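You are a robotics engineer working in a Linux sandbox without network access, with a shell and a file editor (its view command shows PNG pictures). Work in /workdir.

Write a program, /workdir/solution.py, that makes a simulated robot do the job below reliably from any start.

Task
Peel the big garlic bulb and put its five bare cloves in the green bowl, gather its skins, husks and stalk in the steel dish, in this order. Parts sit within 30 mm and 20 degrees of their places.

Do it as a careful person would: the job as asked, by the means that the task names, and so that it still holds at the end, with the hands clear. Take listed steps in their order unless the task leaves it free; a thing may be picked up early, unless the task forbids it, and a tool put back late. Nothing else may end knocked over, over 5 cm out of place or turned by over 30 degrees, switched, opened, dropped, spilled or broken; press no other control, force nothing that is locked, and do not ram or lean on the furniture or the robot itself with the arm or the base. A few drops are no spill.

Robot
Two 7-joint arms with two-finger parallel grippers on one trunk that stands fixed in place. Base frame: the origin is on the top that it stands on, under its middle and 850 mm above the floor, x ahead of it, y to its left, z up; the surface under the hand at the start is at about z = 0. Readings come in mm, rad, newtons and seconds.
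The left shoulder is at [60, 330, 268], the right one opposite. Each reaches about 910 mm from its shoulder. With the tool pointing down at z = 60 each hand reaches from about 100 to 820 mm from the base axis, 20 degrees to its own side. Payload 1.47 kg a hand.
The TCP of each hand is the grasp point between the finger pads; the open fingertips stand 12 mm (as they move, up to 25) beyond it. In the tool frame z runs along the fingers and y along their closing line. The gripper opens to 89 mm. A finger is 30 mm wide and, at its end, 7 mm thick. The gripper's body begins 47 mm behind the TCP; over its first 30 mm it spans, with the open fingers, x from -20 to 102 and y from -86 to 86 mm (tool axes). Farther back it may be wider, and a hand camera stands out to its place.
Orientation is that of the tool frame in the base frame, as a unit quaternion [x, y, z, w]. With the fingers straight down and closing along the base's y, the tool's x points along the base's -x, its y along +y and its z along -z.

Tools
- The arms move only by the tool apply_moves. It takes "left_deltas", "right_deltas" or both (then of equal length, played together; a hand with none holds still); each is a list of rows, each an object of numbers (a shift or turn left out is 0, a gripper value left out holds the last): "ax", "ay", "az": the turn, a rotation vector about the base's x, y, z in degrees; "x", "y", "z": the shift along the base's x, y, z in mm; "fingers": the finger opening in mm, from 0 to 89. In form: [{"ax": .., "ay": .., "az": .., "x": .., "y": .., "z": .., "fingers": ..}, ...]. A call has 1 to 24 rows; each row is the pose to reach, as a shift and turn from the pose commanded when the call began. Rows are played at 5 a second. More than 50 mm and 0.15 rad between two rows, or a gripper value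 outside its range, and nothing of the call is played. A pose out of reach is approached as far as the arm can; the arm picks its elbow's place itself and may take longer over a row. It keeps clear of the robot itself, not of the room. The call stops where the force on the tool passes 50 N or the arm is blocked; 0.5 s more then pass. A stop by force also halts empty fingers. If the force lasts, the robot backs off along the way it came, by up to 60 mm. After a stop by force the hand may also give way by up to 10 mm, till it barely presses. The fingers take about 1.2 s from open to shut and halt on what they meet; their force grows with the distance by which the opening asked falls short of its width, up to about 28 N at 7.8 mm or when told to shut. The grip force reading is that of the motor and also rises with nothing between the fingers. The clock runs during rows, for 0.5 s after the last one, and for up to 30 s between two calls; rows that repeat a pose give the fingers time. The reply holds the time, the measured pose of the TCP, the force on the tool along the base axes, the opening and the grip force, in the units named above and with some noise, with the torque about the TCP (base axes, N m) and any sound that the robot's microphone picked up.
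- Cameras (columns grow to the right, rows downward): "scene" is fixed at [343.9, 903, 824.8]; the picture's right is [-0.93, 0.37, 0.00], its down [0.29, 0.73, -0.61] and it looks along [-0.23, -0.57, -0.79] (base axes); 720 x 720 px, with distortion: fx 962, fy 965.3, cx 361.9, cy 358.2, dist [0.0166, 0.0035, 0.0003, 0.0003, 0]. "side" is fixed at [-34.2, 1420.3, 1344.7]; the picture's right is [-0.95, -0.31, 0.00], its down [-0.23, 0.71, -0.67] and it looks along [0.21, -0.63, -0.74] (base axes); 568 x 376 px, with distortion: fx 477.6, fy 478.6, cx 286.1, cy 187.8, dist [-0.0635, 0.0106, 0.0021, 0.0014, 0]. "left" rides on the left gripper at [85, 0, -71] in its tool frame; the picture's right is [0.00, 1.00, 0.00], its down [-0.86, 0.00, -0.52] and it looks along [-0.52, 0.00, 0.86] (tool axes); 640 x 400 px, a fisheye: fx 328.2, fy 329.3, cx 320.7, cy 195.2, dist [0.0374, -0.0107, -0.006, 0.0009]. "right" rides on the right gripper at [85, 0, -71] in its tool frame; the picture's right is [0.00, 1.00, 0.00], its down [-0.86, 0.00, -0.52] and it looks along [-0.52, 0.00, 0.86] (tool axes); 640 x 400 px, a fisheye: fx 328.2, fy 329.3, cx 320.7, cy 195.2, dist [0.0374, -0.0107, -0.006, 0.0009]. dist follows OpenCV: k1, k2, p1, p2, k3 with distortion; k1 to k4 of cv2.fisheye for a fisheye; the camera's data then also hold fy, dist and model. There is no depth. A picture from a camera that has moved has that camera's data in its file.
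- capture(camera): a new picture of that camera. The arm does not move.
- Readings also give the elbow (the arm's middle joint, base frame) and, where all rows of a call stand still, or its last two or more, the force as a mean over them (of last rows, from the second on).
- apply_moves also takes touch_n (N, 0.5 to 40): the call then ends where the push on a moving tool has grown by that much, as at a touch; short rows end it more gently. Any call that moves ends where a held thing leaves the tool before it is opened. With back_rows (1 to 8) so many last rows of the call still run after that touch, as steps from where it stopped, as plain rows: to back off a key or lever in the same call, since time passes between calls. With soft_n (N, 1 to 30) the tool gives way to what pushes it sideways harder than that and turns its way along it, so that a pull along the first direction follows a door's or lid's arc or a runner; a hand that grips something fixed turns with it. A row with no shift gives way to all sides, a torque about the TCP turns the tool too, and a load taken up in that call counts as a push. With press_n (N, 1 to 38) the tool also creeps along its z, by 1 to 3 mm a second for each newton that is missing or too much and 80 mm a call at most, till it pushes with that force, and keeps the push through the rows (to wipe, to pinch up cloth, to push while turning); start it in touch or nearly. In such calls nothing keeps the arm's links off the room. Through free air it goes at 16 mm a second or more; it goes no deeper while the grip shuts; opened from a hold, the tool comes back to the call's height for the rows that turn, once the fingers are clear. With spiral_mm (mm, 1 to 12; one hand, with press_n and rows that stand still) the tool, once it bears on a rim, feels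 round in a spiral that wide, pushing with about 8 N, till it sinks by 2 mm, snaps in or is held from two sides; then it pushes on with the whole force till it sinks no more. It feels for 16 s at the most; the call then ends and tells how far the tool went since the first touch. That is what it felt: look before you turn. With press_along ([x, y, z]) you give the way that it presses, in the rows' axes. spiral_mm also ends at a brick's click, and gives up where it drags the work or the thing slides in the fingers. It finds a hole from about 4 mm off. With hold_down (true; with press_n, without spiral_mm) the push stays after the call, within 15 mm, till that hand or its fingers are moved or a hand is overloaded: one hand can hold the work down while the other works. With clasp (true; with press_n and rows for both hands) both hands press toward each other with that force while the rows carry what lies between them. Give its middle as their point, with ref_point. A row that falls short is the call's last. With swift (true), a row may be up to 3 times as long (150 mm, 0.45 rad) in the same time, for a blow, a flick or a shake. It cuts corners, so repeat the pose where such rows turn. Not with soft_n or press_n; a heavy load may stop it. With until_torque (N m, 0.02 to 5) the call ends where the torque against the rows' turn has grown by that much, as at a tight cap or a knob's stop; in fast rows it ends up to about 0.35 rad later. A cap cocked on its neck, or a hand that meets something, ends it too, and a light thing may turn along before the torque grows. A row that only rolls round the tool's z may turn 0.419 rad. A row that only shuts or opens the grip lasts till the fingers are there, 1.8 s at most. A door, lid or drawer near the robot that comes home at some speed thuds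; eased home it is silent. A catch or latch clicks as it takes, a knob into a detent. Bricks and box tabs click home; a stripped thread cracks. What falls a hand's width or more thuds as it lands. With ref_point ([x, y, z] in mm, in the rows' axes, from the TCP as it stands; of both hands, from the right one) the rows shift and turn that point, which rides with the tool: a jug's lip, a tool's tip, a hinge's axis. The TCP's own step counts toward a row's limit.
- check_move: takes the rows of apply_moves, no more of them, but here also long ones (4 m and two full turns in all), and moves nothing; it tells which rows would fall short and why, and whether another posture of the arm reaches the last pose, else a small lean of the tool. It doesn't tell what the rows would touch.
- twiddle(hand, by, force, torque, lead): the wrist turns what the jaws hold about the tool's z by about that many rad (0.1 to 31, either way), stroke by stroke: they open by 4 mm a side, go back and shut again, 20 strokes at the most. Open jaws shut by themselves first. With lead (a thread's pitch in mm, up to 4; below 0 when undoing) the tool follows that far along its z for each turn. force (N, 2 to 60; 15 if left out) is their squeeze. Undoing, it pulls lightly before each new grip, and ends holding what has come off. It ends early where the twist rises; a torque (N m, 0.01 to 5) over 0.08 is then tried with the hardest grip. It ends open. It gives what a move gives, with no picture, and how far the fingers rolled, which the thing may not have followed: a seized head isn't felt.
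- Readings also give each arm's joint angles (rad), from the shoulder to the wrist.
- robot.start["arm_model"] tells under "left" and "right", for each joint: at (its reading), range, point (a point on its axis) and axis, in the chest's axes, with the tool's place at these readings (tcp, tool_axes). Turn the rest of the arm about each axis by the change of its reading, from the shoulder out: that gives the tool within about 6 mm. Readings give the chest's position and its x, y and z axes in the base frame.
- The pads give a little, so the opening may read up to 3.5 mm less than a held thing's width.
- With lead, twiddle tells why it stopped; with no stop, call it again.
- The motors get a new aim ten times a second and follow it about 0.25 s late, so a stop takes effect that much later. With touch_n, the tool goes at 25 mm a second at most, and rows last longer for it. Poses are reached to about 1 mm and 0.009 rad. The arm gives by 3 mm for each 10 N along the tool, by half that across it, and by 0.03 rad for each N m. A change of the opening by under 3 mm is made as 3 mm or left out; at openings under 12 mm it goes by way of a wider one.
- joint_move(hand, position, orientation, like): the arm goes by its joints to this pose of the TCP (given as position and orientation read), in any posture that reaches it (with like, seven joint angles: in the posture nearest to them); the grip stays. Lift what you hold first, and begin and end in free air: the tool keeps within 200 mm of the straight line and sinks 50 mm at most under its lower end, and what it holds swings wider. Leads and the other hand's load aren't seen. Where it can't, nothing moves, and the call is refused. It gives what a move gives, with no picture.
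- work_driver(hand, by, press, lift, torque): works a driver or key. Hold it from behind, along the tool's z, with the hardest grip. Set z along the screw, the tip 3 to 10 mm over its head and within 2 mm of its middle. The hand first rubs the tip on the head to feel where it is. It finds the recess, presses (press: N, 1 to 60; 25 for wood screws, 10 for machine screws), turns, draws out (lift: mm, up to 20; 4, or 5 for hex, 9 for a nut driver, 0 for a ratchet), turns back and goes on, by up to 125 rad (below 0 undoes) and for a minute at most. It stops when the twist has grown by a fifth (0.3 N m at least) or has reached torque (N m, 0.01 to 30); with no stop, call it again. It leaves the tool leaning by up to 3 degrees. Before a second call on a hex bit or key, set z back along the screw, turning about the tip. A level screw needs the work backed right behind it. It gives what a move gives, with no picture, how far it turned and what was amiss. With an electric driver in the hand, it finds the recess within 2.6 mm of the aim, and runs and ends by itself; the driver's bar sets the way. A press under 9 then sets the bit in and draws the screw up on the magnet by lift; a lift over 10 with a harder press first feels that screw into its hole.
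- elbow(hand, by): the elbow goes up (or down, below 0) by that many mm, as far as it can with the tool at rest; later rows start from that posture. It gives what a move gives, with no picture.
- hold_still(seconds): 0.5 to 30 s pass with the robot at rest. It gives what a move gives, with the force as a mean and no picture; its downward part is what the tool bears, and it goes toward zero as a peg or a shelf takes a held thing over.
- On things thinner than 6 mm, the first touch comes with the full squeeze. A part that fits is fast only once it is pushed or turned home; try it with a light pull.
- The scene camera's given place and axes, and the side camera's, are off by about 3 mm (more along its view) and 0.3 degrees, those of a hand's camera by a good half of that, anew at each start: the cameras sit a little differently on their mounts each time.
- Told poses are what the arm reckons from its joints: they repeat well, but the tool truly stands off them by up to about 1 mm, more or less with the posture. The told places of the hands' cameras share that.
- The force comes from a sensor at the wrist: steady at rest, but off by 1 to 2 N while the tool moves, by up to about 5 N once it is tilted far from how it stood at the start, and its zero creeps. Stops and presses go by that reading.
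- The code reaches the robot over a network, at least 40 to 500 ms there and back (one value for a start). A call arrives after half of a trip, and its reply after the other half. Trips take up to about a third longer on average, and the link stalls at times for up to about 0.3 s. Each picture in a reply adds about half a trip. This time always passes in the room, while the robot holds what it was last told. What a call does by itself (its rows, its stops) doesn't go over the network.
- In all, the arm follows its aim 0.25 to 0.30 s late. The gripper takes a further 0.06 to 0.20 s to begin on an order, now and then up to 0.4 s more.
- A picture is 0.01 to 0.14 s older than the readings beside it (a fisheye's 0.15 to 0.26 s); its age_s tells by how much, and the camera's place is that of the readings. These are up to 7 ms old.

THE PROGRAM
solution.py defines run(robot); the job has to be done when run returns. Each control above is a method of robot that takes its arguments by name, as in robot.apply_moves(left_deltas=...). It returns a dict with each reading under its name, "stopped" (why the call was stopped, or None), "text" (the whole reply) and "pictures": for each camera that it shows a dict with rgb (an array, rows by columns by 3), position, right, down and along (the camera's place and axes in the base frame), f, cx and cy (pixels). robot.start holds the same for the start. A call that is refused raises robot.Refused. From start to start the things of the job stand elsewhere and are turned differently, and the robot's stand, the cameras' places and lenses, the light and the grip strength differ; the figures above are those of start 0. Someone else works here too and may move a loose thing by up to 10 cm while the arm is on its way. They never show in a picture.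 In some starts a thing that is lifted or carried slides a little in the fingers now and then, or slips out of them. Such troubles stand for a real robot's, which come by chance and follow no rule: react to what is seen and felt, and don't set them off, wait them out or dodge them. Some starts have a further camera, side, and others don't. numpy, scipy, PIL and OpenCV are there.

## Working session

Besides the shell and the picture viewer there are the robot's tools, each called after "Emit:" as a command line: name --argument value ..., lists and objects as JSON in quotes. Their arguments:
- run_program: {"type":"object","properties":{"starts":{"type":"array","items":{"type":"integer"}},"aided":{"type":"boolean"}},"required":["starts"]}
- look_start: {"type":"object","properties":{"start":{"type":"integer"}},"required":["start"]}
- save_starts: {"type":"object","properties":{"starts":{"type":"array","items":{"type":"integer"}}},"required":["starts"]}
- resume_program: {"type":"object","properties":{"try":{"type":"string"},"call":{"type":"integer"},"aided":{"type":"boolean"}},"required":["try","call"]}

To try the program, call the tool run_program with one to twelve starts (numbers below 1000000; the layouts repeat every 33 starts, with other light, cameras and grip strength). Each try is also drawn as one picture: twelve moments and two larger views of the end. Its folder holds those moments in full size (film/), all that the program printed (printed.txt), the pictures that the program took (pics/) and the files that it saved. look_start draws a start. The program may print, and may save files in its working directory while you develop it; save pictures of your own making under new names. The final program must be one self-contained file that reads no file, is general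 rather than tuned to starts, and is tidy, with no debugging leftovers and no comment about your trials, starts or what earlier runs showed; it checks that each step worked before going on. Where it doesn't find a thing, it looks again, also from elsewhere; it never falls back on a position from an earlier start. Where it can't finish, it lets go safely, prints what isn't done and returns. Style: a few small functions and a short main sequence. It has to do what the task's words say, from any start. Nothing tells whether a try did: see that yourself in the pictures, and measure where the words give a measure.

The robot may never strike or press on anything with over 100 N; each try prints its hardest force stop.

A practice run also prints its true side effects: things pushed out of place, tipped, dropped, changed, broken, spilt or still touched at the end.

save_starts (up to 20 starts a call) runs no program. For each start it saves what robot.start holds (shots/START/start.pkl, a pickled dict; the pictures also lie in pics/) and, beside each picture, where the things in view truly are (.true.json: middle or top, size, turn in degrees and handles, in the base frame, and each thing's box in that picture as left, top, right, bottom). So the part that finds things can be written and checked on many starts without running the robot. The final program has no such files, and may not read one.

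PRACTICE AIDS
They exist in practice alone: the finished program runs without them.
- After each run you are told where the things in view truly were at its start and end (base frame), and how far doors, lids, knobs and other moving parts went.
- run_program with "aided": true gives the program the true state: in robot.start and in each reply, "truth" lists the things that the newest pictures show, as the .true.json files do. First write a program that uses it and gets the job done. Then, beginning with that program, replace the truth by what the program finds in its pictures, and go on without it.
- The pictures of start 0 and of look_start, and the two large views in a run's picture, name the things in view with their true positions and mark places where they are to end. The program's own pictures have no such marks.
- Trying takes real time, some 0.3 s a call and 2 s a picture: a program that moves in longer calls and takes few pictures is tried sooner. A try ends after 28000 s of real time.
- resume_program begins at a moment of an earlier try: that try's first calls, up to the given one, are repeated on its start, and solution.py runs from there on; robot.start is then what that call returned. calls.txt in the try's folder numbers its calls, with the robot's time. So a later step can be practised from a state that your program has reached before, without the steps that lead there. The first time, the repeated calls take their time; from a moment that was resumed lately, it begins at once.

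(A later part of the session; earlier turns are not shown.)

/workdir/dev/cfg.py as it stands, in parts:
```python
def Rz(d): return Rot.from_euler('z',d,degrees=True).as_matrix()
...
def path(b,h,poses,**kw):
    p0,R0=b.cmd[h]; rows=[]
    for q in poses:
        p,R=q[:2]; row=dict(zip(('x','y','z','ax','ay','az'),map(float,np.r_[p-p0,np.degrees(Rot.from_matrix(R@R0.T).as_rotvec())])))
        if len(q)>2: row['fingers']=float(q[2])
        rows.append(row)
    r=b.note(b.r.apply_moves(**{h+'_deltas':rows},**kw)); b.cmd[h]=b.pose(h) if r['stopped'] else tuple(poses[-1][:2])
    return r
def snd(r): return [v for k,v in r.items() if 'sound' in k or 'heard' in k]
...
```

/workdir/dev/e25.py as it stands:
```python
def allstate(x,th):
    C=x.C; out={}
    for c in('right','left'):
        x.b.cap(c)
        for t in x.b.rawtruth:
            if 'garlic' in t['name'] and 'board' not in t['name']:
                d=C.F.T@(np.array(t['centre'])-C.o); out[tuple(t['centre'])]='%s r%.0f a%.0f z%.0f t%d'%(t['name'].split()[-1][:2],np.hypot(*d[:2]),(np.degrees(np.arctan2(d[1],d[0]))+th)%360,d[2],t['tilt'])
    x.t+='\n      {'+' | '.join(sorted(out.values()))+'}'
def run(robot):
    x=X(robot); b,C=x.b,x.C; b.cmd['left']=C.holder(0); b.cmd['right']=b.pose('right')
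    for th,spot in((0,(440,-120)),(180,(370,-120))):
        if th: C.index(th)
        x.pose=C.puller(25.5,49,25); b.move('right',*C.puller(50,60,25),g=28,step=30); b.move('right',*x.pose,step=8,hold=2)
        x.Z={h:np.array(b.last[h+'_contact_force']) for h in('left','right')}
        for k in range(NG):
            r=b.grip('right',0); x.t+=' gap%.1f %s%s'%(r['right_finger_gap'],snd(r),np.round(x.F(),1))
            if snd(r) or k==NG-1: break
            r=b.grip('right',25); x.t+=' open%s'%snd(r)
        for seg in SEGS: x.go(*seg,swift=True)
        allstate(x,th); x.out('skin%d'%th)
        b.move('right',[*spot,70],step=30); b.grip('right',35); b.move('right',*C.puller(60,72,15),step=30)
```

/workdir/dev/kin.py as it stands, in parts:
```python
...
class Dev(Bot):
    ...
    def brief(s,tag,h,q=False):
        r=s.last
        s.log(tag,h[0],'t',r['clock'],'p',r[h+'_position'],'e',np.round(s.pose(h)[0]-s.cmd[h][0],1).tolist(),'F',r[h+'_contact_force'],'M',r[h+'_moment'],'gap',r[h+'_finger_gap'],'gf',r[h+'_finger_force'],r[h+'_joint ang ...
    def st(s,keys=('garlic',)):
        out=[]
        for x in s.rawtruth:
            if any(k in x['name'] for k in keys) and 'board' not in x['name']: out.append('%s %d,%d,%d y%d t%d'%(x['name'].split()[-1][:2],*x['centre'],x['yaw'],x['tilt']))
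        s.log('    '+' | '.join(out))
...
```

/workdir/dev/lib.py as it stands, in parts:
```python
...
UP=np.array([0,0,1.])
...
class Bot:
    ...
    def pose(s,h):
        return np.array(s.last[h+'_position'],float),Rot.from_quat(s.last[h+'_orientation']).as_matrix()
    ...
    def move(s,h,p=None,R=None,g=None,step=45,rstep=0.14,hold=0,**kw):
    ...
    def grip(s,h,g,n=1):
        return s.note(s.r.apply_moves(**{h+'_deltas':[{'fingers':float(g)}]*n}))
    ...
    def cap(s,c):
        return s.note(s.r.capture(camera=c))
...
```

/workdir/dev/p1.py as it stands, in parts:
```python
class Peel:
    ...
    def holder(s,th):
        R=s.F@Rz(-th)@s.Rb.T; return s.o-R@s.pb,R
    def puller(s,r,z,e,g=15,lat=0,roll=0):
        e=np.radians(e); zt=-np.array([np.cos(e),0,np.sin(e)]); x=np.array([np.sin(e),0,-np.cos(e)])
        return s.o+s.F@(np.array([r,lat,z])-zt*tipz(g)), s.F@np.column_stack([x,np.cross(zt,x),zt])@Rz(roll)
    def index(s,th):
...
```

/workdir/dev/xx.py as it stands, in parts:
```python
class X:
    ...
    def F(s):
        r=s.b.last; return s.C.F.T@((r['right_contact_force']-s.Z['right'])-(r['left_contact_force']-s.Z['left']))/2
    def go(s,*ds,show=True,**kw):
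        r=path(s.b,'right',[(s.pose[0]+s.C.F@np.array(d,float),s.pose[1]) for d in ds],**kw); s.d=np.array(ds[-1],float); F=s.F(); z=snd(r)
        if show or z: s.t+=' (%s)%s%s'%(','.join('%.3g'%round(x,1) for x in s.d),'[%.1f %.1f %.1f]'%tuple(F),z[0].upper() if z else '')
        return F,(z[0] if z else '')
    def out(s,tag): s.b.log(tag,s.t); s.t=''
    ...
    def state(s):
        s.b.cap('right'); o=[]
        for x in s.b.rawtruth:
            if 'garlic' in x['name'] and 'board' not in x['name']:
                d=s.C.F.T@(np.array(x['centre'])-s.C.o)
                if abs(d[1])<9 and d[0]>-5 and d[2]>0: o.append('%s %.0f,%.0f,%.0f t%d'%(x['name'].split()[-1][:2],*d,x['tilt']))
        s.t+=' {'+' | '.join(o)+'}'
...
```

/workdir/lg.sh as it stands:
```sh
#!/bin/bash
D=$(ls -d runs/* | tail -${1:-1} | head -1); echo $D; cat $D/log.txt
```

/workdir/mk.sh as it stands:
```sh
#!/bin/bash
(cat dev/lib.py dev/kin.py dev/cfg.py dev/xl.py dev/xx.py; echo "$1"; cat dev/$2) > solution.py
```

```bash
cd /workdir; tail -3 runs/056_start9/calls.txt | cut -c1-150; python3 - <<'EOF'
s=open('dev/e25.py').read()
open('dev/xx.py','a').write(s[:s.index('def run(robot)')])
EOF
cat > dev/e26.py <<'EOF'
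def run(robot):
    x=X(robot); b,C=x.b,x.C; b.cmd['left']=C.holder(180); b.cmd['right']=b.pose('right')
    for j,th in enumerate((162,90,18,306,234)):
        C.index(th)
        x.pose=C.puller(11,58,15); b.move('right',*C.puller(45,67,15),g=14,step=30); b.move('right',*x.pose,step=8,hold=2)
        x.Z={h:np.array(b.last[h+'_contact_force']) for h in('left','right')}
        for k in range(NG):
            r=b.grip('right',0); x.t+=' gap%.1f %s%s'%(r['right_finger_gap'],snd(r),np.round(x.F(),1))
            if snd(r) or k==NG-1: break
            r=b.grip('right',13); x.t+=' open%s'%snd(r)
        for seg in SEGS: x.go(*seg,swift=True)
        if j==4: allstate(x,th)
        x.out('husk%d'%th)
        p=np.array([300+45*j,-75+(j>2)*30,100]); b.move('right',p,step=30); b.move('right',p-UP*70,step=6,touch_n=1.5); b.grip('right',25); b.move('right',p,step=30); b.move('right',*C.puller(60,72,15),step=30)
EOF
./mk.sh "LAT=0;NG=6;SEGS=[[(40,0,0)]]" e26.py
```

```text
44 66.6 s apply_moves
45 68.0 s apply_moves
46 70.3 s apply_moves
```

Emit:
resume_program --try "runs/056_start9" --call 46 --aided true

```text
start 9: the program ran to its end; ended at 162 s after 59 calls; force stops 0; side effects: big garlic is still touched; picture: runs/057_start9/film.png
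truly, at the start (base frame, mm): bowl middle [217.0, -211.0, 34.0], turned -115.0 degrees; steel dish middle [254.0, 211.0, 30.0], turned 60.0 degrees; purple garlic husk middle [239.0, -25.0, 38.0], turned -78.0 degrees; purple garlic husk middle [245.0, -8.0, 38.0], turned -78.0 degrees; purple garlic husk middle [233.0, 6.0, 38.0], turned -78.0 degrees; purple garlic husk middle [212.0, -2.0, 38.0], turned -78.0 degrees; purple garlic husk middle [217.0, -27.0, 38.0], turned -78.0 degrees; big garlic skin middle [232.0, -27.0, 32.0], turned -78.0 degrees; big garlic skin middle [226.0, 4.0, 32.0], turned -78.0 degrees; big garlic stalk middle [229.0, -11.0, 52.0], turned -78.0 degrees; little garlic board middle [229.0, -11.0, 4.0], turned -78.0 degrees
truly, at the end (base frame, mm): bowl middle [212.0, -213.0, 34.0], turned -114.0 degrees; big garlic clove middle [369.0, 13.0, 38.0], turned 32.0 degrees; big garlic clove middle [352.0, 11.0, 39.0], turned 32.0 degrees; big garlic clove middle [345.0, -2.0, 47.0], turned 32.0 degrees; big garlic clove middle [359.0, -15.0, 54.0], turned 32.0 degrees; big garlic clove middle [379.0, -3.0, 47.0], turned 32.0 degrees; steel dish middle [254.0, 211.0, 30.0], turned 60.0 degrees; purple garlic husk middle [390.0, -52.0, 11.0], turned -165.0 degrees; purple garlic husk middle [342.0, -52.0, 10.0], turned -179.0 degrees; purple garlic husk middle [289.0, -103.0, 5.0], turned -160.0 degrees; purple garlic husk middle [478.0, -23.0, 13.0], turned 7.0 degrees; purple garlic husk middle [435.0, -23.0, 13.0], turned -2.0 degrees; big garlic skin middle [438.0, -149.0, 14.0], turned -90.0 degrees; big garlic skin middle [369.0, -147.0, 14.0], turned 90.0 degrees; big garlic stalk middle [361.0, 14.0, 67.0], turned 32.0 degrees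; little garlic board middle [229.0, -11.0, 4.0], turned -78.0 degrees
```

```bash
cd /workdir; ./lg.sh | grep -v "index\|   ~"; tail -1 runs/057*/calls.txt
```

```text
runs/057_start9
husk162  gap8.8 [][-0.1 -0.   0. ] open['snap'] gap8.8 ['pop'][0.1 0.7 0.1] (40,0,0)[-0.0 0.1 -0.0]
husk90  gap8.8 ['pop'][-0.3  0.4  0.4] (40,0,0)[-0.4 -0.1 0.2]
husk18  gap8.8 ['pop'][-0.8  0.6 -0.3] (40,0,0)[-0.8 0.3 -0.3]
husk306  gap8.8 ['pop'][-0.5  0.6 -0.1] (40,0,0)[-0.3 -0.1 0.0]
husk234  gap8.8 ['pop'][ 0.1 -0.2  0.1] (40,0,0)[0.4 -0.5 -0.1]
      {cl r15 a154 z27 t30 | cl r15 a87 z26 t30 | cl r17 a23 z26 t30 | cl r18 a231 z26 t30 | cl r19 a313 z26 t30 | hu r33 a201 z-30 t85 | hu r41 a281 z-29 t85 | hu r59 a232 z37 t32 | hu r75 a321 z-13 t85 | hu r99 a188 z-60 t103 | sk r112 a239 z-74 t85 | sk r138 a268 z-75 t85 | st r1 a338 z52 t30 | st r2 a12 z52 t30}
105 162.0 s apply_moves
```

```bash
cd /workdir; ls runs/057_start9/pics; python3 dev/mont.py runs/057_start9/pics/*_right.png runs/057_start9/pics/*_left.png -p 360,5,52 -m 50 -s 500 -c 2
```

```text
123_right.json
123_right.png
124_left.json
124_left.png
```

View /workdir/out/m.png

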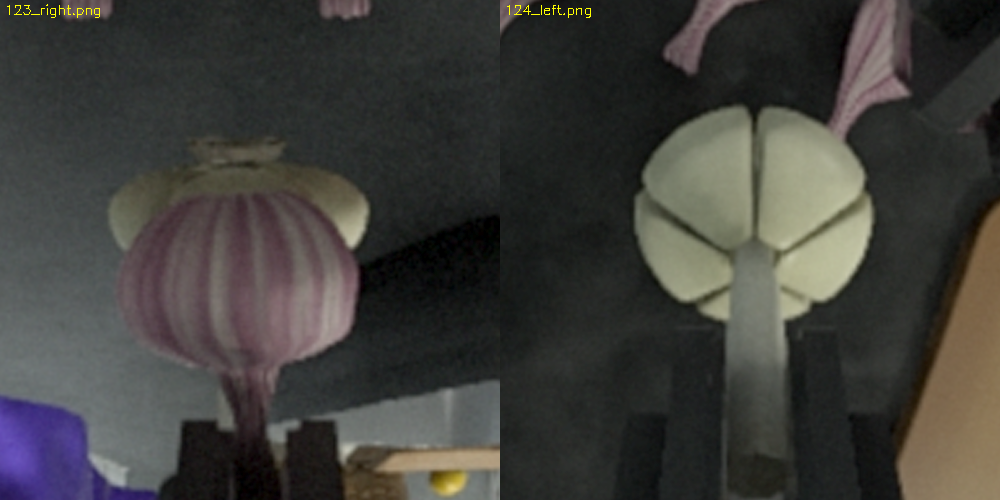

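```bash
cd /workdir; cat > dev/e27.py <<'EOF'
def run(robot):
    x=X(robot); b,C=x.b,x.C; b.cmd['left']=C.holder(234); b.cmd['right']=b.pose('right')
    def pp(r,z,e,g=28):
        p,R=C.puller(r,z,e,g); return p,R@Rz(-90)
    b.move('right',*C.puller(45,50,25),g=40,step=30); b.cap('right')
    for j,(th,(tu,tn,e)) in enumerate(zip((234,306,18,90,162),ARGS)):
        C.index(th)
        x.pose=pp(tu,tn,e); b.move('right',*pp(tu+30,tn+30*np.tan(np.radians(e)),e),g=33,step=30)
        x.Z={h:np.array(b.last[h+'_contact_force']) for h in('left','right')}
        b.move('right',*x.pose,step=6,hold=2); x.t+=' in%s'%np.round(x.F(),1); b.cap('right'); b.cap('left')
        r=b.grip('right',0); x.t+=' gap%.1f %s%s'%(r['right_finger_gap'],snd(r),np.round(x.F(),1))
        for seg in SEGS: x.go(*seg,swift=True); x.t+=' gap%.1f'%b.last['right_finger_gap']
        x.state(); x.out('clove%d %s'%(th,(tu,tn,e)))
        p=np.array([300+45*j,-120,100]); b.move('right',p,step=30); b.move('right',p-UP*40,step=6,touch_n=1.5); b.grip('right',35); b.move('right',p,step=30)
EOF
./mk.sh "LAT=0;ARGS=[(10,26.5,0),(11.5,26.5,15),(9,26,-10),(12,27,0),(10,26.5,5)];SEGS=[[(15,0,15)],[(40,0,15)]]" e27.py
```

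```text
(no output)
```

Emit:
resume_program --try "runs/057_start9" --call 105 --aided true

```text
start 9: the program ran to its end; ended at 258 s after 72 calls; force stops 0; side effects: big garlic is still touched; picture: runs/058_start9/film.png
truly, at the start (base frame, mm): bowl middle [217.0, -211.0, 34.0], turned -115.0 degrees; steel dish middle [254.0, 211.0, 30.0], turned 60.0 degrees; purple garlic husk middle [239.0, -25.0, 38.0], turned -78.0 degrees; purple garlic husk middle [245.0, -8.0, 38.0], turned -78.0 degrees; purple garlic husk middle [233.0, 6.0, 38.0], turned -78.0 degrees; purple garlic husk middle [212.0, -2.0, 38.0], turned -78.0 degrees; purple garlic husk middle [217.0, -27.0, 38.0], turned -78.0 degrees; big garlic skin middle [232.0, -27.0, 32.0], turned -78.0 degrees; big garlic skin middle [226.0, 4.0, 32.0], turned -78.0 degrees; big garlic stalk middle [229.0, -11.0, 52.0], turned -78.0 degrees; little garlic board middle [229.0, -11.0, 4.0], turned -78.0 degrees
truly, at the end (base frame, mm): bowl middle [189.0, -218.0, 34.0], turned -114.0 degrees; big garlic clove middle [377.0, -45.0, 5.0], turned -117.0 degrees; big garlic clove middle [371.0, 8.0, 41.0], turned 94.0 degrees; big garlic clove middle [321.0, 65.0, 7.0], turned -82.0 degrees; big garlic clove middle [301.0, -100.0, 15.0], turned 57.0 degrees; big garlic clove middle [404.0, -30.0, 4.0], turned 134.0 degrees; steel dish middle [254.0, 211.0, 30.0], turned 60.0 degrees; purple garlic husk middle [400.0, -63.0, 11.0], turned -152.0 degrees; purple garlic husk middle [342.0, -52.0, 10.0], turned -179.0 degrees; purple garlic husk middle [288.0, -106.0, 7.0], turned -86.0 degrees; purple garlic husk middle [478.0, -23.0, 13.0], turned 7.0 degrees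; purple garlic husk middle [435.0, -23.0, 13.0], turned -2.0 degrees; big garlic skin middle [438.0, -149.0, 14.0], turned -90.0 degrees; big garlic skin middle [384.0, -146.0, 17.0], turned 98.0 degrees; big garlic stalk middle [375.0, 21.0, 68.0], turned 94.0 degrees; little garlic board middle [229.0, -11.0, 4.0], turned -78.0 degrees
```

```bash
cd /workdir; ./lg.sh | grep -v "index\|   ~"; ls runs/058*/pics | grep png | tr '\n' ' '
```

```text
runs/058_start9
clove234 (10, 26.5, 0)  in[-0.   0.  -0.1] gap21.2 [][ 0.4 -0.  -0.5] (15,0,15)[-0.1 -0.0 0.0]POP, POP, POP gap18.9 (40,0,15)[0.1 0.1 0.0] gap18.9 {cl 55,0,43 t41 | st 3,3,53 t36}
clove306 (11.5, 26.5, 15)  in[ 2.1 -0.1 -0.6] gap25.6 [][ 1.  -0.2  2.8] (15,0,15)[0.9 -1.4 -7.9] gap20.8 (40,0,15)[-0.2 -0.4 0.0]POP gap0.0 {cl 10,-2,26 t51 | st 11,-7,55 t51}
clove18 (9, 26, -10)  in[ 0.  -0.1 -0.1] gap0.0 [][ 0.6 -0.2 -0.5] (15,0,15)[-0.1 0.2 0.0] gap0.0 (40,0,15)[0.1 0.0 -0.1] gap0.0 {}
clove90 (12, 27, 0)  in[-0.   0.2 -0.2] gap0.0 [][-0.1  0.2 -0.1] (15,0,15)[-0.2 0.2 -0.1] gap0.0 (40,0,15)[-0.3 0.0 -0.1] gap0.0 {}
clove162 (10, 26.5, 5)  in[-0.3  0.  -0.1] gap0.0 [][-0.1 -0.1  0. ] (15,0,15)[-0.2 0.2 0.1] gap0.0 (40,0,15)[-0.1 -0.1 -0.1] gap0.0 {}
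134_right.png 140_right.png 141_left.png 145_right.png 155_right.png 156_left.png 161_right.png 171_right.png 172_left.png 176_right.png 187_right.png 188_left.png 192_right.png 202_right.png 203_left.png 207_right.png 
```

```bash
cd /workdir; cat > dev/e27.py <<'EOF'
def run(robot):
    x=X(robot); b,C=x.b,x.C; b.cmd['left']=C.holder(234); b.cmd['right']=b.pose('right')
    def pp(r,z,e,lat,g=26):
        p,R=C.puller(r,z,e,g,lat); return p,R@Rz(-90)
    for j,(th,(rc,tn,e,a)) in enumerate(zip((234,306,18,90,162),ARGS)):
        C.index(th-a); tu=rc*np.cos(np.radians(a)); lat=rc*np.sin(np.radians(a))+15*np.sign(a)
        x.pose=pp(tu,tn,e,lat); b.move('right',*pp(tu+30,tn+30*np.tan(np.radians(e)),e,lat),g=34,step=30)
        x.Z={h:np.array(b.last[h+'_contact_force']) for h in('left','right')}
        b.move('right',*x.pose,step=6,hold=2); x.t+=' in%s'%np.round(x.F(),1)
        r=b.grip('right',0); x.t+=' gap%.1f %s%s'%(r['right_finger_gap'],snd(r),np.round(x.F(),1))
        if j==0: b.cap('right'); b.cap('left')
        o=np.array([np.cos(np.radians(a)),np.sin(np.radians(a)),0])
        for rr,nn in SEGS: x.go(o*rr+UP*nn); x.t+=' gap%.1f'%b.last['right_finger_gap']
        allstate(x,th-a); x.out('clove%d %s'%(th,(rc,tn,e,a)))
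        p=np.array([340+35*j,-90,100]); b.move('right',p,step=30); b.move('right',p-UP*40,step=6,touch_n=1.5); b.grip('right',35); b.move('right',p,step=30)
EOF
sed -i "s/out\[tuple(t\['centre'\])\]='%s r/out[tuple(t['centre']) if d[2]>5 else 0]='%s r/" dev/xx.py
./mk.sh "LAT=0;ARGS=[(10,26,0,-45)]*5;SEGS=[(0,3),(0,6),(1,9),(6,10),(25,10)]" e27.py
```

```text
(no output)
```

Emit:
resume_program --try "runs/057_start9" --call 105 --aided true

```text
start 9: the program ran to its end; ended at 271 s after 82 calls; force stops 0; side effects: big garlic is still touched; picture: runs/059_start9/film.png
truly, at the start (base frame, mm): bowl middle [217.0, -211.0, 34.0], turned -115.0 degrees; steel dish middle [254.0, 211.0, 30.0], turned 60.0 degrees; purple garlic husk middle [239.0, -25.0, 38.0], turned -78.0 degrees; purple garlic husk middle [245.0, -8.0, 38.0], turned -78.0 degrees; purple garlic husk middle [233.0, 6.0, 38.0], turned -78.0 degrees; purple garlic husk middle [212.0, -2.0, 38.0], turned -78.0 degrees; purple garlic husk middle [217.0, -27.0, 38.0], turned -78.0 degrees; big garlic skin middle [232.0, -27.0, 32.0], turned -78.0 degrees; big garlic skin middle [226.0, 4.0, 32.0], turned -78.0 degrees; big garlic stalk middle [229.0, -11.0, 52.0], turned -78.0 degrees; little garlic board middle [229.0, -11.0, 4.0], turned -78.0 degrees
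truly, at the end (base frame, mm): bowl middle [212.0, -213.0, 34.0], turned -114.0 degrees; big garlic clove middle [333.0, -16.0, 5.0], turned -21.0 degrees; big garlic clove middle [332.0, 9.0, 42.0], turned 80.0 degrees; big garlic clove middle [418.0, 32.0, 10.0], turned -107.0 degrees; big garlic clove middle [307.0, -9.0, 4.0], turned -94.0 degrees; big garlic clove middle [345.0, 16.0, 4.0], turned 173.0 degrees; steel dish middle [254.0, 211.0, 30.0], turned 60.0 degrees; purple garlic husk middle [380.0, -3.0, 11.0], turned -14.0 degrees; purple garlic husk middle [340.0, -69.0, 10.0], turned -175.0 degrees; purple garlic husk middle [289.0, -103.0, 5.0], turned -160.0 degrees; purple garlic husk middle [478.0, -23.0, 13.0], turned 7.0 degrees; purple garlic husk middle [435.0, -23.0, 13.0], turned -2.0 degrees; big garlic skin middle [438.0, -149.0, 14.0], turned -90.0 degrees; big garlic skin middle [369.0, -147.0, 14.0], turned 90.0 degrees; big garlic stalk middle [351.0, 16.0, 64.0], turned 80.0 degrees; little garlic board middle [229.0, -11.0, 4.0], turned -78.0 degrees
```

```bash
cd /workdir; ./lg.sh | grep -v "index\|   ~"; ls runs/059*/pics | grep png | tr '\n' ' '
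```

```text
runs/059_start9
clove234 (10, 26, 0, -45)  in[-0.   0.   0.1] gap20.4 [][-0.7 -0.8  0.7] (0,0,3)[-0.5 -0.4 -4.3] gap20.4 (0,0,6)[0.4 -0.5 -7.0] gap20.4 (0.7,-0.7,9)[0.7 0.2 -9.6] gap20.4 (4.2,-4.2,10)[-0.1 0.2 -0.0]POP gap0.0 (17.7,-17.7,10)[-0.3 0.2 -0.4] gap0.0
      {cl r11 a334 z25 t21 | cl r22 a38 z28 t21 | cl r24 a118 z29 t21 | cl r26 a79 z30 t21 | sk r112 a284 z-74 t85 | st r7 a82 z53 t21}
clove306 (10, 26, 0, -45)  in[-0.2  0.1  0.1] gap0.0 [][ 0.5 -2.  -0.9] (0,0,3)[0.6 -0.8 -0.2] gap0.0 (0,0,6)[0.1 0.1 -0.2] gap0.0 (0.7,-0.7,9)[0.0 0.2 0.0] gap0.0 (4.2,-4.2,10)[-0.2 0.3 -0.1] gap0.0 (17.7,-17.7,10)[-0.5 0.4 -0.1] gap0.0
      {cl r20 a43 z28 t31 | cl r26 a120 z30 t31 | cl r26 a83 z30 t31 | cl r8 a330 z24 t31 | sk r112 a356 z-74 t85 | st r7 a97 z53 t31}
clove18 (10, 26, 0, -45)  in[ 0.1 -0.1  0.3] gap17.2 ['pop'][ 0.3 -2.4  0.9] (0,0,3)[0.5 -2.0 -2.7] gap17.2 (0,0,6)[-0.2 -1.0 -5.8] gap17.2 (0.7,-0.7,9)[0.1 -0.6 -9.2] gap17.2 (4.2,-4.2,10)[-0.5 -1.7 -0.6]POP gap0.0 (17.7,-17.7,10)[-0.2 0.2 0.3] gap0.0
      {cl r30 a117 z32 t47 | cl r32 a85 z34 t47 | sk r112 a68 z-74 t85 | st r9 a95 z54 t47}
clove90 (10, 26, 0, -45)  in[ 4.2 -0.6  0.9] gap32.8 [][ 4.4 -0.1  2. ] (0,0,3)[4.2 0.7 -1.3] gap32.8 (0,0,6)[4.6 0.9 -3.8] gap32.8 (0.7,-0.7,9)[4.0 2.0 -6.7] gap32.8 (4.2,-4.2,10)[-0.1 5.1 -8.6] gap32.8 (17.7,-17.7,10)[0.5 0.7 -0.3] gap30.4
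      {cl r40 a102 z39 t52 | cl r42 a79 z41 t52 | cl r43 a78 z41 t52 | sk r112 a140 z-74 t85 | st r18 a83 z57 t52}
clove162 (10, 26, 0, -45)  in[-0.1 -0.   0. ] gap0.0 [][-0.1  0.   0.1] (0,0,3)[-0.2 0.1 -0.1] gap0.0 (0,0,6)[-0.1 -0.1 0.0] gap0.0 (0.7,-0.7,9)[-0.1 -0.1 -0.1] gap0.0 (4.2,-4.2,10)[0.0 0.0 0.1] gap0.0 (17.7,-17.7,10)[-0.1 0.1 0.0] gap0.0
      {cl r30 a99 z28 t25 | cl r74 a335 z12 t90 | sk r112 a212 z-74 t85 | st r10 a91 z50 t25}
139_right.png 140_left.png 146_right.png 147_left.png 165_right.png 166_left.png 182_right.png 183_left.png 200_right.png 201_left.png 218_right.png 219_left.png 
```

```bash
cd /workdir; cat > dev/e27.py <<'EOF'
def run(robot):
    x=X(robot); b,C=x.b,x.C; b.cmd['left']=C.holder(234); b.cmd['right']=b.pose('right')
    def pp(r,z,e,lat,g=26):
        p,R=C.puller(r,z,e,g,lat); return p,R@Rz(-90)
    C.o=C.o+UP*20
    for j,(th,(tu,tn,e,lat,segs)) in enumerate(zip((234,306,18,90,162),ARGS)):
        C.index(th); b.move('right',*pp(tu+35,tn+35*np.tan(np.radians(e)),e,lat),g=34,step=30); b.cap('left')
        s=[C.F.T@(np.array(t['centre'])-C.o) for t in b.rawtruth if 'stalk' in t['name']][0]
        off=np.r_[s[:2]*(87-26)/(87-52),s[2]-52]; x.t+=' off%s'%np.round(off,1)
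        x.pose=pp(tu+off[0],tn+off[2]+off[0]/61*11,e,lat+off[1])
        x.Z={h:np.array(b.last[h+'_contact_force']) for h in('left','right')}
        b.move('right',*x.pose,step=6,hold=2); x.t+=' in%s'%np.round(x.F(),1)
        r=b.grip('right',0); x.t+=' gap%.1f %s%s'%(r['right_finger_gap'],snd(r),np.round(x.F(),1))
        for rr,nn in segs: x.go((rr,0,nn),swift=True); x.t+=' gap%.1f'%b.last['right_finger_gap']
        allstate(x,th); x.out('clove%d %s'%(th,(tu,tn,e,lat)))
        p=np.array([340+35*j,-90,100]); b.move('right',p,step=30); x.t+=' gap%.1f'%b.last['right_finger_gap']; b.grip('right',35)
EOF
./mk.sh "LAT=0;S=[(2,2),(4,4),(6,6),(9,9),(30,12)];ARGS=[(12,26,-5,0,S),(11,26,-5,-6,S),(11,26,-5,-6,[(20,15)]),(11,26,-5,-6,[(30,0)]),(11,26,-5,0,[(20,15)])]" e27.py
```

```text
(no output)
```

Emit:
resume_program --try "runs/057_start9" --call 105 --aided true

```text
start 9: the program ran to its end; ended at 240 s after 63 calls; force stops 0; side effects: big garlic is still touched; picture: runs/060_start9/film.png
truly, at the start (base frame, mm): bowl middle [217.0, -211.0, 34.0], turned -115.0 degrees; steel dish middle [254.0, 211.0, 30.0], turned 60.0 degrees; purple garlic husk middle [239.0, -25.0, 38.0], turned -78.0 degrees; purple garlic husk middle [245.0, -8.0, 38.0], turned -78.0 degrees; purple garlic husk middle [233.0, 6.0, 38.0], turned -78.0 degrees; purple garlic husk middle [212.0, -2.0, 38.0], turned -78.0 degrees; purple garlic husk middle [217.0, -27.0, 38.0], turned -78.0 degrees; big garlic skin middle [232.0, -27.0, 32.0], turned -78.0 degrees; big garlic skin middle [226.0, 4.0, 32.0], turned -78.0 degrees; big garlic stalk middle [229.0, -11.0, 52.0], turned -78.0 degrees; little garlic board middle [229.0, -11.0, 4.0],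 turned -78.0 degrees
truly, at the end (base frame, mm): bowl middle [212.0, -213.0, 34.0], turned -114.0 degrees; big garlic clove middle [289.0, 44.0, 10.0], turned -168.0 degrees; big garlic clove middle [406.0, -42.0, 8.0], turned 54.0 degrees; big garlic clove middle [312.0, -41.0, 10.0], turned -137.0 degrees; big garlic clove middle [306.0, -22.0, 4.0], turned -163.0 degrees; big garlic clove middle [377.0, -50.0, 9.0], turned 151.0 degrees; steel dish middle [254.0, 211.0, 30.0], turned 60.0 degrees; purple garlic husk middle [469.0, 8.0, 11.0], turned 179.0 degrees; purple garlic husk middle [340.0, -100.0, 6.0], turned 175.0 degrees; purple garlic husk middle [289.0, -103.0, 5.0], turned -160.0 degrees; purple garlic husk middle [478.0, -22.0, 13.0], turned -15.0 degrees; purple garlic husk middle [433.0, -23.0, 13.0], turned 11.0 degrees; big garlic skin middle [438.0, -149.0, 14.0], turned -90.0 degrees; big garlic skin middle [369.0, -147.0, 14.0], turned 90.0 degrees; big garlic stalk middle [368.0, 17.0, 87.0], turned 88.0 degrees; little garlic board middle [229.0, -11.0, 4.0], turned -78.0 degrees
```

```bash
cd /workdir; ./lg.sh | grep -v "index\|   ~"
```

```text
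runs/060_start9
clove234 (12, 26, -5, 0)  off[-2.   1.7  0.1] in[-0.3 -0.  -0.1] gap20.8 [][-0.  -0.3  0.2] (2,0,2)[-1.1 -0.1 -2.1] gap20.8 (4,0,4)[-1.6 0.2 -5.1] gap20.4 (6,0,6)[-1.7 1.1 -7.8] gap20.4 (9,0,9)[-1.4 1.6 -9.8]POP gap19.5 (30,0,12)[-0.2 0.1 -0.4]POP, POP gap0.0
      {cl r20 a325 z27 t41 | cl r5 a18 z25 t41 | cl r6 a10 z25 t41 | sk r102 a239 z-92 t85 | st r7 a278 z53 t41}
clove306 (11, 26, -5, -6)  gap0.0 off[ 9.1 -8.7  1. ] in[ 0.2 -0.  -0. ] gap0.0 [][ 0.1 -2.1 -0.6] (2,0,2)[-0.4 -2.2 -0.4] gap0.0 (4,0,4)[-0.2 -1.2 0.2] gap0.0 (6,0,6)[-0.1 -0.2 0.1] gap0.0 (9,0,9)[-0.1 -0.4 -0.2] gap0.0 (30,0,12)[-0.0 -0.5 -0.0] gap0.0
      {cl r19 a327 z27 t41 | cl r5 a22 z24 t41 | sk r102 a311 z-92 t85 | st r7 a268 z53 t41}
clove18 (11, 26, -5, -6)  gap0.0 off[ -7.4 -12.2   0.7] in[-0.2 -0.   0. ] gap22.1 ['pop'][ 1.4 -0.4  2.2] (20,0,15)[-4.8 1.4 -10.9] gap20.4
      {cl r31 a345 z39 t38 | sk r102 a23 z-92 t85 | st r10 a341 z62 t38 | st r8 a272 z54 t29}
clove90 (11, 26, -5, -6)  gap0.0 off[-16.6   0.    1.5] in[ 0.1 -0.  -0.1] gap0.0 [][0.1 0.  0. ] (30,0,0)[0.0 0.0 -0.3] gap0.0
      {sk r102 a95 z-92 t85 | st r10 a270 z53 t17}
clove162 (11, 26, -5, 0)  gap0.0 off[-6.5 13.9  1.6] in[0.5 0.2 0.2] gap0.0 [][0.2 0.2 0.1] (20,0,15)[0.1 0.3 0.1] gap0.0
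      {sk r102 a167 z-92 t85 | st r9 a277 z54 t28}
```

```bash
cd /workdir; cat > dev/e27.py <<'EOF'
def run(robot):
    x=X(robot); b,C=x.b,x.C; b.cmd['left']=C.holder(234); b.cmd['right']=b.pose('right')
    def pp(r,z,e,lat,g=26):
        p,R=C.puller(r,z,e,g,lat); return p,R@Rz(-90)
    C.o=C.o+UP*20
    for j,(th,(tu,tn,e,lat,a),d,w) in enumerate(ARGS):
        C.index(th-a); b.move('right',*pp(tu+35,tn+35*np.tan(np.radians(e)),e,lat),g=34,step=30); b.cap('left')
        s=[C.F.T@(np.array(t['centre'])-C.o) for t in b.rawtruth if 'stalk' in t['name']][0]
        off=np.r_[s[:2]*(87-26)/(87-52),s[2]-52]; x.t+=' off%s'%np.round(off,1); off*=j>0
        x.pose=pp(tu+off[0],tn+off[2]+off[0]/61*11,e,lat+off[1])
        x.Z={h:np.array(b.last[h+'_contact_force']) for h in('left','right')}; M0=np.array(b.last['right_moment'])
        b.move('right',*x.pose,step=6,hold=2); x.t+=' in%s'%np.round(x.F(),1)
        r=b.grip('right',0); x.t+=' gap%.1f %s%s'%(r['right_finger_gap'],snd(r),np.round(x.F(),1))
        c=C.o+C.F@(np.array([12,0,24])+off); n=0
        for k in range(1,11):
            Q=Rot.from_rotvec(C.F@np.radians(w)*k).as_matrix()
            r=path(b,'right',[(c+Q@(x.pose[0]-c)+C.F@np.array(d)*k,Q@x.pose[1])]); F=x.F()
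            x.t+='\n     %d [%.1f %.1f %.1f] M%s g%.1f %s'%(k,*F,np.round(C.F.T@(r['right_moment']-M0),2),r['right_finger_gap'],snd(r) or '')
            n+=bool(snd(r))
            if n and np.linalg.norm(F)<1 or r['right_finger_gap']<1: break
        p,R=b.cmd['right']; b.move('right',p+C.u*30,R)
        allstate(x,th-a); x.out('clove%d %s'%(th,(tu,tn,e,lat)))
        p=np.array([340+35*j,-90,100]); b.move('right',p,step=30); x.t+=' gap%.1f'%b.last['right_finger_gap']; b.grip('right',35)
EOF
./mk.sh "LAT=0;ARGS=[(162,(12,26,-5,0,0),(1.8,0,0),(0,0,0)),(18,(12,26,-5,0,0),(0,0,0),(0,2.5,0)),(90,(11,26,-5,0,0),(0,1.8,0),(0,0,0))]" e27.py
```

```text
(no output)
```

Emit:
resume_program --try "runs/057_start9" --call 105 --aided true

```text
start 9: the program crashed; ended at 162 s after 1 calls; force stops 0; side effects: big garlic is still touched; picture: runs/061_start9/film.png
truly, at the start (base frame, mm): bowl middle [217.0, -211.0, 34.0], turned -115.0 degrees; steel dish middle [254.0, 211.0, 30.0], turned 60.0 degrees; purple garlic husk middle [239.0, -25.0, 38.0], turned -78.0 degrees; purple garlic husk middle [245.0, -8.0, 38.0], turned -78.0 degrees; purple garlic husk middle [233.0, 6.0, 38.0], turned -78.0 degrees; purple garlic husk middle [212.0, -2.0, 38.0], turned -78.0 degrees; purple garlic husk middle [217.0, -27.0, 38.0], turned -78.0 degrees; big garlic skin middle [232.0, -27.0, 32.0], turned -78.0 degrees; big garlic skin middle [226.0, 4.0, 32.0], turned -78.0 degrees; big garlic stalk middle [229.0, -11.0, 52.0], turned -78.0 degrees; little garlic board middle [229.0, -11.0, 4.0], turned -78.0 degrees
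truly, at the end (base frame, mm): bowl middle [212.0, -213.0, 34.0], turned -114.0 degrees; big garlic clove middle [369.0, 13.0, 38.0], turned 32.0 degrees; big garlic clove middle [352.0, 11.0, 39.0], turned 32.0 degrees; big garlic clove middle [345.0, -2.0, 47.0], turned 32.0 degrees; big garlic clove middle [359.0, -15.0, 54.0], turned 32.0 degrees; big garlic clove middle [379.0, -3.0, 47.0], turned 32.0 degrees; steel dish middle [254.0, 211.0, 30.0], turned 60.0 degrees; purple garlic husk middle [390.0, -52.0, 11.0], turned -165.0 degrees; purple garlic husk middle [342.0, -52.0, 10.0], turned -179.0 degrees; purple garlic husk middle [289.0, -103.0, 5.0], turned -160.0 degrees; purple garlic husk middle [478.0, -23.0, 13.0], turned 7.0 degrees; purple garlic husk middle [435.0, -23.0, 13.0], turned -2.0 degrees; big garlic skin middle [438.0, -149.0, 14.0], turned -90.0 degrees; big garlic skin middle [369.0, -147.0, 14.0], turned 90.0 degrees; big garlic stalk middle [361.0, 14.0, 67.0], turned 32.0 degrees; little garlic board middle [229.0, -11.0, 4.0], turned -78.0 degrees
Traceback (most recent call last):
  File "solution.py", line 288, in run
    C.index(th-a); b.move('right',*pp(tu+35,tn+35*np.tan(np.radians(e)),e,lat),g=34,step=30); b.cap('left')
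    ~~~~~~~^^^^^^
  File "solution.py", line 170, in index
    b.note(b.r.apply_moves(left_deltas=rows)); b.cmd['left']=(p,Rot.from_rotvec(R0[:,2]*d).as_matrix()@R0)
           ~~~~~~~~~~~~~~~^^^^^^^^^^^^^^^^^^
Refused: row 1 steps farther than a row can; nothing moved
```

```bash
cd /workdir; ./lg.sh | grep -v "index\|   ~"
```

```text
runs/061_start9
```

```bash
cd /workdir; sed -i "s/    C.o=C.o+UP\*20/    C.o=C.o+UP*20; b.move('left',*C.holder(234))/" dev/e27.py; ./mk.sh "LAT=0;ARGS=[(162,(12,26,-5,0,0),(1.8,0,0),(0,0,0)),(18,(12,26,-5,0,0),(0,0,0),(0,2.5,0)),(90,(11,26,-5,0,0),(0,1.8,0),(0,0,0))]" e27.py
```

```text
(no output)
```

Emit:
resume_program --try "runs/057_start9" --call 105 --aided true

```text
start 9: the program ran to its end; ended at 234 s after 59 calls; force stops 0; side effects: big garlic is still touched; picture: runs/062_start9/film.png
truly, at the start (base frame, mm): bowl middle [217.0, -211.0, 34.0], turned -115.0 degrees; steel dish middle [254.0, 211.0, 30.0], turned 60.0 degrees; purple garlic husk middle [239.0, -25.0, 38.0], turned -78.0 degrees; purple garlic husk middle [245.0, -8.0, 38.0], turned -78.0 degrees; purple garlic husk middle [233.0, 6.0, 38.0], turned -78.0 degrees; purple garlic husk middle [212.0, -2.0, 38.0], turned -78.0 degrees; purple garlic husk middle [217.0, -27.0, 38.0], turned -78.0 degrees; big garlic skin middle [232.0, -27.0, 32.0], turned -78.0 degrees; big garlic skin middle [226.0, 4.0, 32.0], turned -78.0 degrees; big garlic stalk middle [229.0, -11.0, 52.0], turned -78.0 degrees; little garlic board middle [229.0, -11.0, 4.0], turned -78.0 degrees
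truly, at the end (base frame, mm): bowl middle [212.0, -213.0, 34.0], turned -114.0 degrees; big garlic clove middle [344.0, 2.0, 64.0], turned -155.0 degrees; big garlic clove middle [416.0, -32.0, 6.0], turned -73.0 degrees; big garlic clove middle [406.0, -4.0, 5.0], turned -28.0 degrees; big garlic clove middle [370.0, 22.0, 54.0], turned -176.0 degrees; big garlic clove middle [346.0, 20.0, 55.0], turned -176.0 degrees; steel dish middle [254.0, 211.0, 30.0], turned 60.0 degrees; purple garlic husk middle [383.0, -111.0, 5.0], turned 171.0 degrees; purple garlic husk middle [341.0, -50.0, 10.0], turned -178.0 degrees; purple garlic husk middle [289.0, -103.0, 5.0], turned -160.0 degrees; purple garlic husk middle [478.0, -23.0, 13.0], turned 7.0 degrees; purple garlic husk middle [438.0, -25.0, 13.0], turned 11.0 degrees; big garlic skin middle [438.0, -149.0, 14.0], turned -90.0 degrees; big garlic skin middle [410.0, -180.0, 14.0], turned 72.0 degrees; big garlic stalk middle [359.0, 19.0, 84.0], turned -176.0 degrees; little garlic board middle [229.0, -11.0, 4.0], turned -78.0 degrees
```

```bash
cd /workdir; ./lg.sh | grep -v "index\|   ~"
```

```text
runs/062_start9
clove162 (12, 26, -5, 0)  off[-2.   1.7  0.1] in[ 0.1  0.2 -0.1] gap18.9 [][ 0.3  0.2 -0.7]
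     1 [-1.0 0.3 0.0] M[-0.01  0.04 -0.  ] g18.9 
     2 [-1.1 -0.3 0.1] M[-0.01  0.04  0.05] g17.2 
     3 [-2.2 -0.1 -1.3] M[-0.01  0.    0.05] g16.8 
     4 [-3.2 0.0 -1.3] M[-0.02  0.    0.05] g16.4 
     5 [-3.8 -0.5 -0.6] M[-0.02  0.01  0.05] g16.0 
     6 [0.5 0.4 0.1] M[ 0.01  0.02 -0.03] g0.0 
      {cl r13 a158 z25 t30 | cl r14 a158 z26 t30 | cl r14 a81 z26 t30 | cl r17 a18 z26 t30 | cl r18 a237 z26 t30 | cl r20 a312 z26 t30 | sk r102 a167 z-92 t85 | st r2 a342 z51 t30}
clove18 (12, 26, -5, 0)  gap0.0 off[-2.8 -1.7 -0.8] in[-0.1  0.1 -0. ] gap20.4 [][0.9 0.1 0.2]
     1 [1.1 0.6 -0.6] M[-0.01  0.02 -0.02] g19.9 
     2 [1.7 -0.3 -0.7] M[-0.05  0.02 -0.02] g19.5 
     3 [1.8 0.0 -1.4] M[-0.04 -0.02 -0.03] g19.1 
     4 [1.6 0.5 -1.6] M[-0.06 -0.05 -0.1 ] g19.1 
     5 [2.4 0.3 -2.2] M[-0.04 -0.06 -0.08] g18.9 
     6 [1.8 0.1 -1.8] M[-0.   -0.1  -0.02] g18.9 
     7 [1.9 0.1 -2.1] M[-0.11 -0.17 -0.1 ] g18.5 
     8 [2.1 -0.2 -2.4] M[-0.05 -0.16 -0.05] g18.5 
     9 [2.4 -0.9 -2.6] M[-0.09 -0.2  -0.08] g18.5 
     10 [3.0 -1.0 -2.9] M[-0.07 -0.21 -0.03] g18.1 
      {cl r15 a155 z25 t31 | cl r15 a157 z26 t31 | cl r16 a11 z27 t31 | cl r19 a229 z25 t31 | cl r20 a303 z27 t31 | sk r130 a55 z-93 t85 | st r2 a240 z52 t31 | st r2 a281 z52 t31}
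clove90 (11, 26, -5, 0)  gap0.0 off[-5.2 -1.7 -1.2] in[ 0.3 -0.2  0.1] gap25.6 [][ 1.  -0.6 -3.9]
     1 [1.8 -2.2 -2.7] M[0.14 0.   0.  ] g25.6 
     2 [2.4 -3.0 -2.7] M[0.17 0.05 0.01] g26.0 
     3 [2.1 -4.8 -2.3] M[0.27 0.05 0.04] g25.6 
     4 [2.3 -5.7 -1.9] M[0.31 0.16 0.08] g25.6 
     5 [2.3 -6.2 -1.8] M[0.33 0.12 0.09] g25.6 
     6 [2.2 -7.2 -1.7] M[0.32 0.15 0.15] g25.6 
     7 [3.1 -7.7 -1.6] M[0.31 0.12 0.16] g25.2 
     8 [3.0 -8.3 -0.8] M[0.28 0.15 0.17] g25.2 
     9 [0.1 -0.1 0.0] M[-0.01  0.    0.  ] g0.0 ['pop']
      {cl r16 a352 z26 t23 | cl r26 a302 z27 t23 | cl r27 a248 z27 t23 | sk r140 a111 z-108 t85 | st r7 a278 z52 t23}
```

```bash
cd /workdir; ./mk.sh "LAT=0;S=(0,0,2.2);O=(0,0,0);ARGS=[(234,(7.5,26,-5,-22,-45),S,O),(306,(7.5,26,-5,-22,-45),S,O),(18,(11,26,-5,-9,0),S,O),(90,(11,26,-5,-9,0),S,O)]" e27.py; sed -i "s/x.t+='\\\\n     %d \[%.1f %.1f %.1f\] M%s g%.1f %s'%(k,\*F,np.round(C.F.T@(r\['right_moment'\]-M0),2),/x.t+=' [%.1f %.1f %.1f] g%.1f %s'%(*F,/" solution.py; grep -c "M%s g%.1f" solution.py
```

```text
0
```

Emit:
resume_program --try "runs/057_start9" --call 105 --aided true

```text
start 9: the program ran to its end; ended at 253 s after 77 calls; force stops 0; side effects: big garlic is still touched; picture: runs/063_start9/film.png
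truly, at the start (base frame, mm): bowl middle [217.0, -211.0, 34.0], turned -115.0 degrees; steel dish middle [254.0, 211.0, 30.0], turned 60.0 degrees; purple garlic husk middle [239.0, -25.0, 38.0], turned -78.0 degrees; purple garlic husk middle [245.0, -8.0, 38.0], turned -78.0 degrees; purple garlic husk middle [233.0, 6.0, 38.0], turned -78.0 degrees; purple garlic husk middle [212.0, -2.0, 38.0], turned -78.0 degrees; purple garlic husk middle [217.0, -27.0, 38.0], turned -78.0 degrees; big garlic skin middle [232.0, -27.0, 32.0], turned -78.0 degrees; big garlic skin middle [226.0, 4.0, 32.0], turned -78.0 degrees; big garlic stalk middle [229.0, -11.0, 52.0], turned -78.0 degrees; little garlic board middle [229.0, -11.0, 4.0], turned -78.0 degrees
truly, at the end (base frame, mm): bowl middle [212.0, -213.0, 34.0], turned -114.0 degrees; big garlic clove middle [411.0, 17.0, 7.0], turned 35.0 degrees; big garlic clove middle [443.0, -11.0, 6.0], turned -72.0 degrees; big garlic clove middle [404.0, -6.0, 5.0], turned 78.0 degrees; big garlic clove middle [306.0, -17.0, 4.0], turned -89.0 degrees; big garlic clove middle [352.0, -4.0, 9.0], turned -128.0 degrees; steel dish middle [254.0, 211.0, 30.0], turned 60.0 degrees; purple garlic husk middle [395.0, -84.0, 11.0], turned 172.0 degrees; purple garlic husk middle [342.0, -52.0, 10.0], turned -179.0 degrees; purple garlic husk middle [289.0, -103.0, 5.0], turned -160.0 degrees; purple garlic husk middle [478.0, -23.0, 13.0], turned 7.0 degrees; purple garlic husk middle [418.0, 24.0, 10.0], turned -129.0 degrees; big garlic skin middle [438.0, -149.0, 14.0], turned -90.0 degrees; big garlic skin middle [369.0, -147.0, 14.0], turned 90.0 degrees; big garlic stalk middle [362.0, -1.0, 114.0], turned 178.0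 degrees; little garlic board middle [229.0, -11.0, 4.0], turned -78.0 degrees
```

```bash
cd /workdir; ./lg.sh | grep -v "index\|   ~"
```

```text
runs/063_start9
clove234 (7.5, 26, -5, -22)  off[0.4 0.  0.4] in[-0.  -0.2  0. ] gap19.5 [][ 0.  -0.6 -0.1] [-0.4 -0.3 -2.9] g19.5  [0.2 0.1 -5.9] g19.5  [0.6 0.6 -7.3] g19.5  [0.7 0.3 -9.3] g19.5  [-0.2 -0.2 0.1] g0.0 ['pop']
      {cl r25 a45 z29 t16 | cl r28 a114 z30 t16 | cl r30 a79 z32 t16 | cl r9 a356 z24 t16 | sk r102 a284 z-92 t85 | st r9 a86 z53 t16}
clove306 (7.5, 26, -5, -22)  gap0.0 off[-2.6 13.9  1.4] in[-0.1 -0.1 -0.2] gap20.4 [][ 1.1 -0.6 -2.4] [1.6 -0.5 -5.5] g20.4  [0.9 -0.1 -8.9] g20.4  [1.7 -3.1 -3.8] g17.2 ['pop'] [2.0 -3.1 -3.6] g17.2  [2.2 -3.3 -4.1] g17.2  [2.8 -2.8 -6.2] g16.8  [1.7 -3.2 -6.1] g15.5  [1.2 -2.8 -6.5] g15.1  [1.3 -2.6 -6.5] g14.5  [0.3 -1.1 -0.7] g0.0 
      {cl r44 a69 z42 t43 | cl r50 a106 z46 t43 | cl r51 a85 z49 t43 | sk r102 a356 z-92 t85 | st r23 a93 z60 t43}
clove18 (11, 26, -5, -9)  gap0.0 off[ 8.3 38.3  8.2] in[ 2.5 -2.8  1. ] gap24.4 ['pop'][ 2.6 -3.8  5.3] [2.3 -3.8 4.3] g24.4  [2.3 -3.5 2.5] g24.4  [2.2 -3.0 0.6] g24.4  [2.7 -2.6 -1.2] g24.4  [2.7 -3.0 -1.6] g24.4  [0.9 0.8 0.6] g24.4 ['pop'] [0.5 -0.3 0.2] g24.4 
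      {cl r49 a107 z46 t55 | cl r63 a53 z52 t53 | sk r102 a23 z-92 t85 | st r23 a96 z60 t55}
clove90 (11, 26, -5, -9)  gap24.4 off[34.   3.5  7.8] in[-0.3  0.  -0.1] gap9.7 [][ 2.3  0.4 -3.9] [2.5 0.8 -6.1] g9.7  [1.4 1.2 -9.5] g9.7  [2.4 1.6 -11.9] g9.7  [3.6 1.8 -13.2] g10.1  [4.5 1.4 -14.2] g10.1  [6.2 1.6 -14.9] g10.1  [7.5 1.6 -15.8] g10.1  [8.4 1.2 -16.1] g10.5  [10.3 1.2 -16.9] g10.5  [11.4 1.2 -17.3] g10.5 
      {sk r102 a95 z-92 t85 | st r25 a95 z68 t87}
```

```bash
cd /workdir; cat > dev/e28.py <<'EOF'
def run(robot):
    x=X(robot); b,C=x.b,x.C; b.cmd['left']=C.holder(234); b.cmd['right']=b.pose('right')
    p,R=C.puller(60,50,-5); b.move('right',p+UP*30,R@Rz(-90),g=34,step=30)
    R=Rz(-90-234)@C.Rg; p=np.array([365,60,103.6-8])
    b.move('left',p+UP*25,R,step=20); b.move('left',p+UP*4,R,step=10,hold=1); b.move('left',p-UP*4,R,step=2,touch_n=2); b.brief('touch','left')
    b.grip('left',17); b.cap('left'); b.st(('stalk',))
    b.move('left',p-UP*(79-TIP),R,step=8,hold=1); b.grip('left',0); b.brief('regrip','left'); b.move('left',p+UP*20,R,step=15)
    C.tip=TIP; C.o=C.o+UP*20; b.move('left',*C.holder(234),step=20,hold=1); b.cap('left'); b.cap('right'); b.st(('stalk',))
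EOF
./mk.sh "LAT=0;TIP=58" e28.py
```

```text
(no output)
```

Emit:
resume_program --try "runs/057_start9" --call 105 --aided true

```text
start 9: the program ran to its end; ended at 179 s after 12 calls; force stops 0; side effects: big garlic is still touched; picture: runs/064_start9/film.png
truly, at the start (base frame, mm): bowl middle [217.0, -211.0, 34.0], turned -115.0 degrees; steel dish middle [254.0, 211.0, 30.0], turned 60.0 degrees; purple garlic husk middle [239.0, -25.0, 38.0], turned -78.0 degrees; purple garlic husk middle [245.0, -8.0, 38.0], turned -78.0 degrees; purple garlic husk middle [233.0, 6.0, 38.0], turned -78.0 degrees; purple garlic husk middle [212.0, -2.0, 38.0], turned -78.0 degrees; purple garlic husk middle [217.0, -27.0, 38.0], turned -78.0 degrees; big garlic skin middle [232.0, -27.0, 32.0], turned -78.0 degrees; big garlic skin middle [226.0, 4.0, 32.0], turned -78.0 degrees; big garlic stalk middle [229.0, -11.0, 52.0], turned -78.0 degrees; little garlic board middle [229.0, -11.0, 4.0], turned -78.0 degrees
truly, at the end (base frame, mm): bowl middle [212.0, -213.0, 34.0], turned -114.0 degrees; big garlic clove middle [369.0, 12.0, 59.0], turned 32.0 degrees; big garlic clove middle [352.0, 11.0, 60.0], turned 32.0 degrees; big garlic clove middle [345.0, -3.0, 67.0], turned 32.0 degrees; big garlic clove middle [359.0, -15.0, 75.0], turned 32.0 degrees; big garlic clove middle [378.0, -3.0, 68.0], turned 32.0 degrees; steel dish middle [254.0, 211.0, 30.0], turned 60.0 degrees; purple garlic husk middle [390.0, -52.0, 11.0], turned -165.0 degrees; purple garlic husk middle [342.0, -52.0, 10.0], turned -179.0 degrees; purple garlic husk middle [289.0, -103.0, 5.0], turned -160.0 degrees; purple garlic husk middle [478.0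, -23.0, 13.0], turned 7.0 degrees; purple garlic husk middle [435.0, -23.0, 13.0], turned -2.0 degrees; big garlic skin middle [438.0, -149.0, 14.0], turned -90.0 degrees; big garlic skin middle [369.0, -147.0, 14.0], turned 90.0 degrees; big garlic stalk middle [360.0, 13.0, 88.0], turned 32.0 degrees; little garlic board middle [229.0, -11.0, 4.0], turned -78.0 degrees
```

```bash
cd /workdir; ./lg.sh | grep -v "index"; tail -1 runs/064*/calls.txt; python3 dev/mont.py $(ls runs/064_start9/pics/*.png | tail -2) -p 360,5,72 -m 55 -s 450 -c 2
```

```text
runs/064_start9
touch l t 170.0 p [364.9, 60.6, 96.0] e [0.0, 0.0, 0.0] F [-0.1, 0.1, 0.7] M [0.02, 0.01, -0.02] gap 10.1 gf 27.8  stopped in row 4 (left hand): the force on the tool changed by as much as was asked; the commanded pose now lies on the row's line, as far along as the tool got 
    st 366,61,44 y35 t0
regrip l t 175.2 p [364.9, 60.7, 74.2] e [-0.1, 0.7, -0.4] F [-0.1, -0.4, 0.6] M [0.04, -0.03, -0.01] gap 10.1 gf 27.9   
    st 360,13,88 y32 t30
117 179.0 s capture
```

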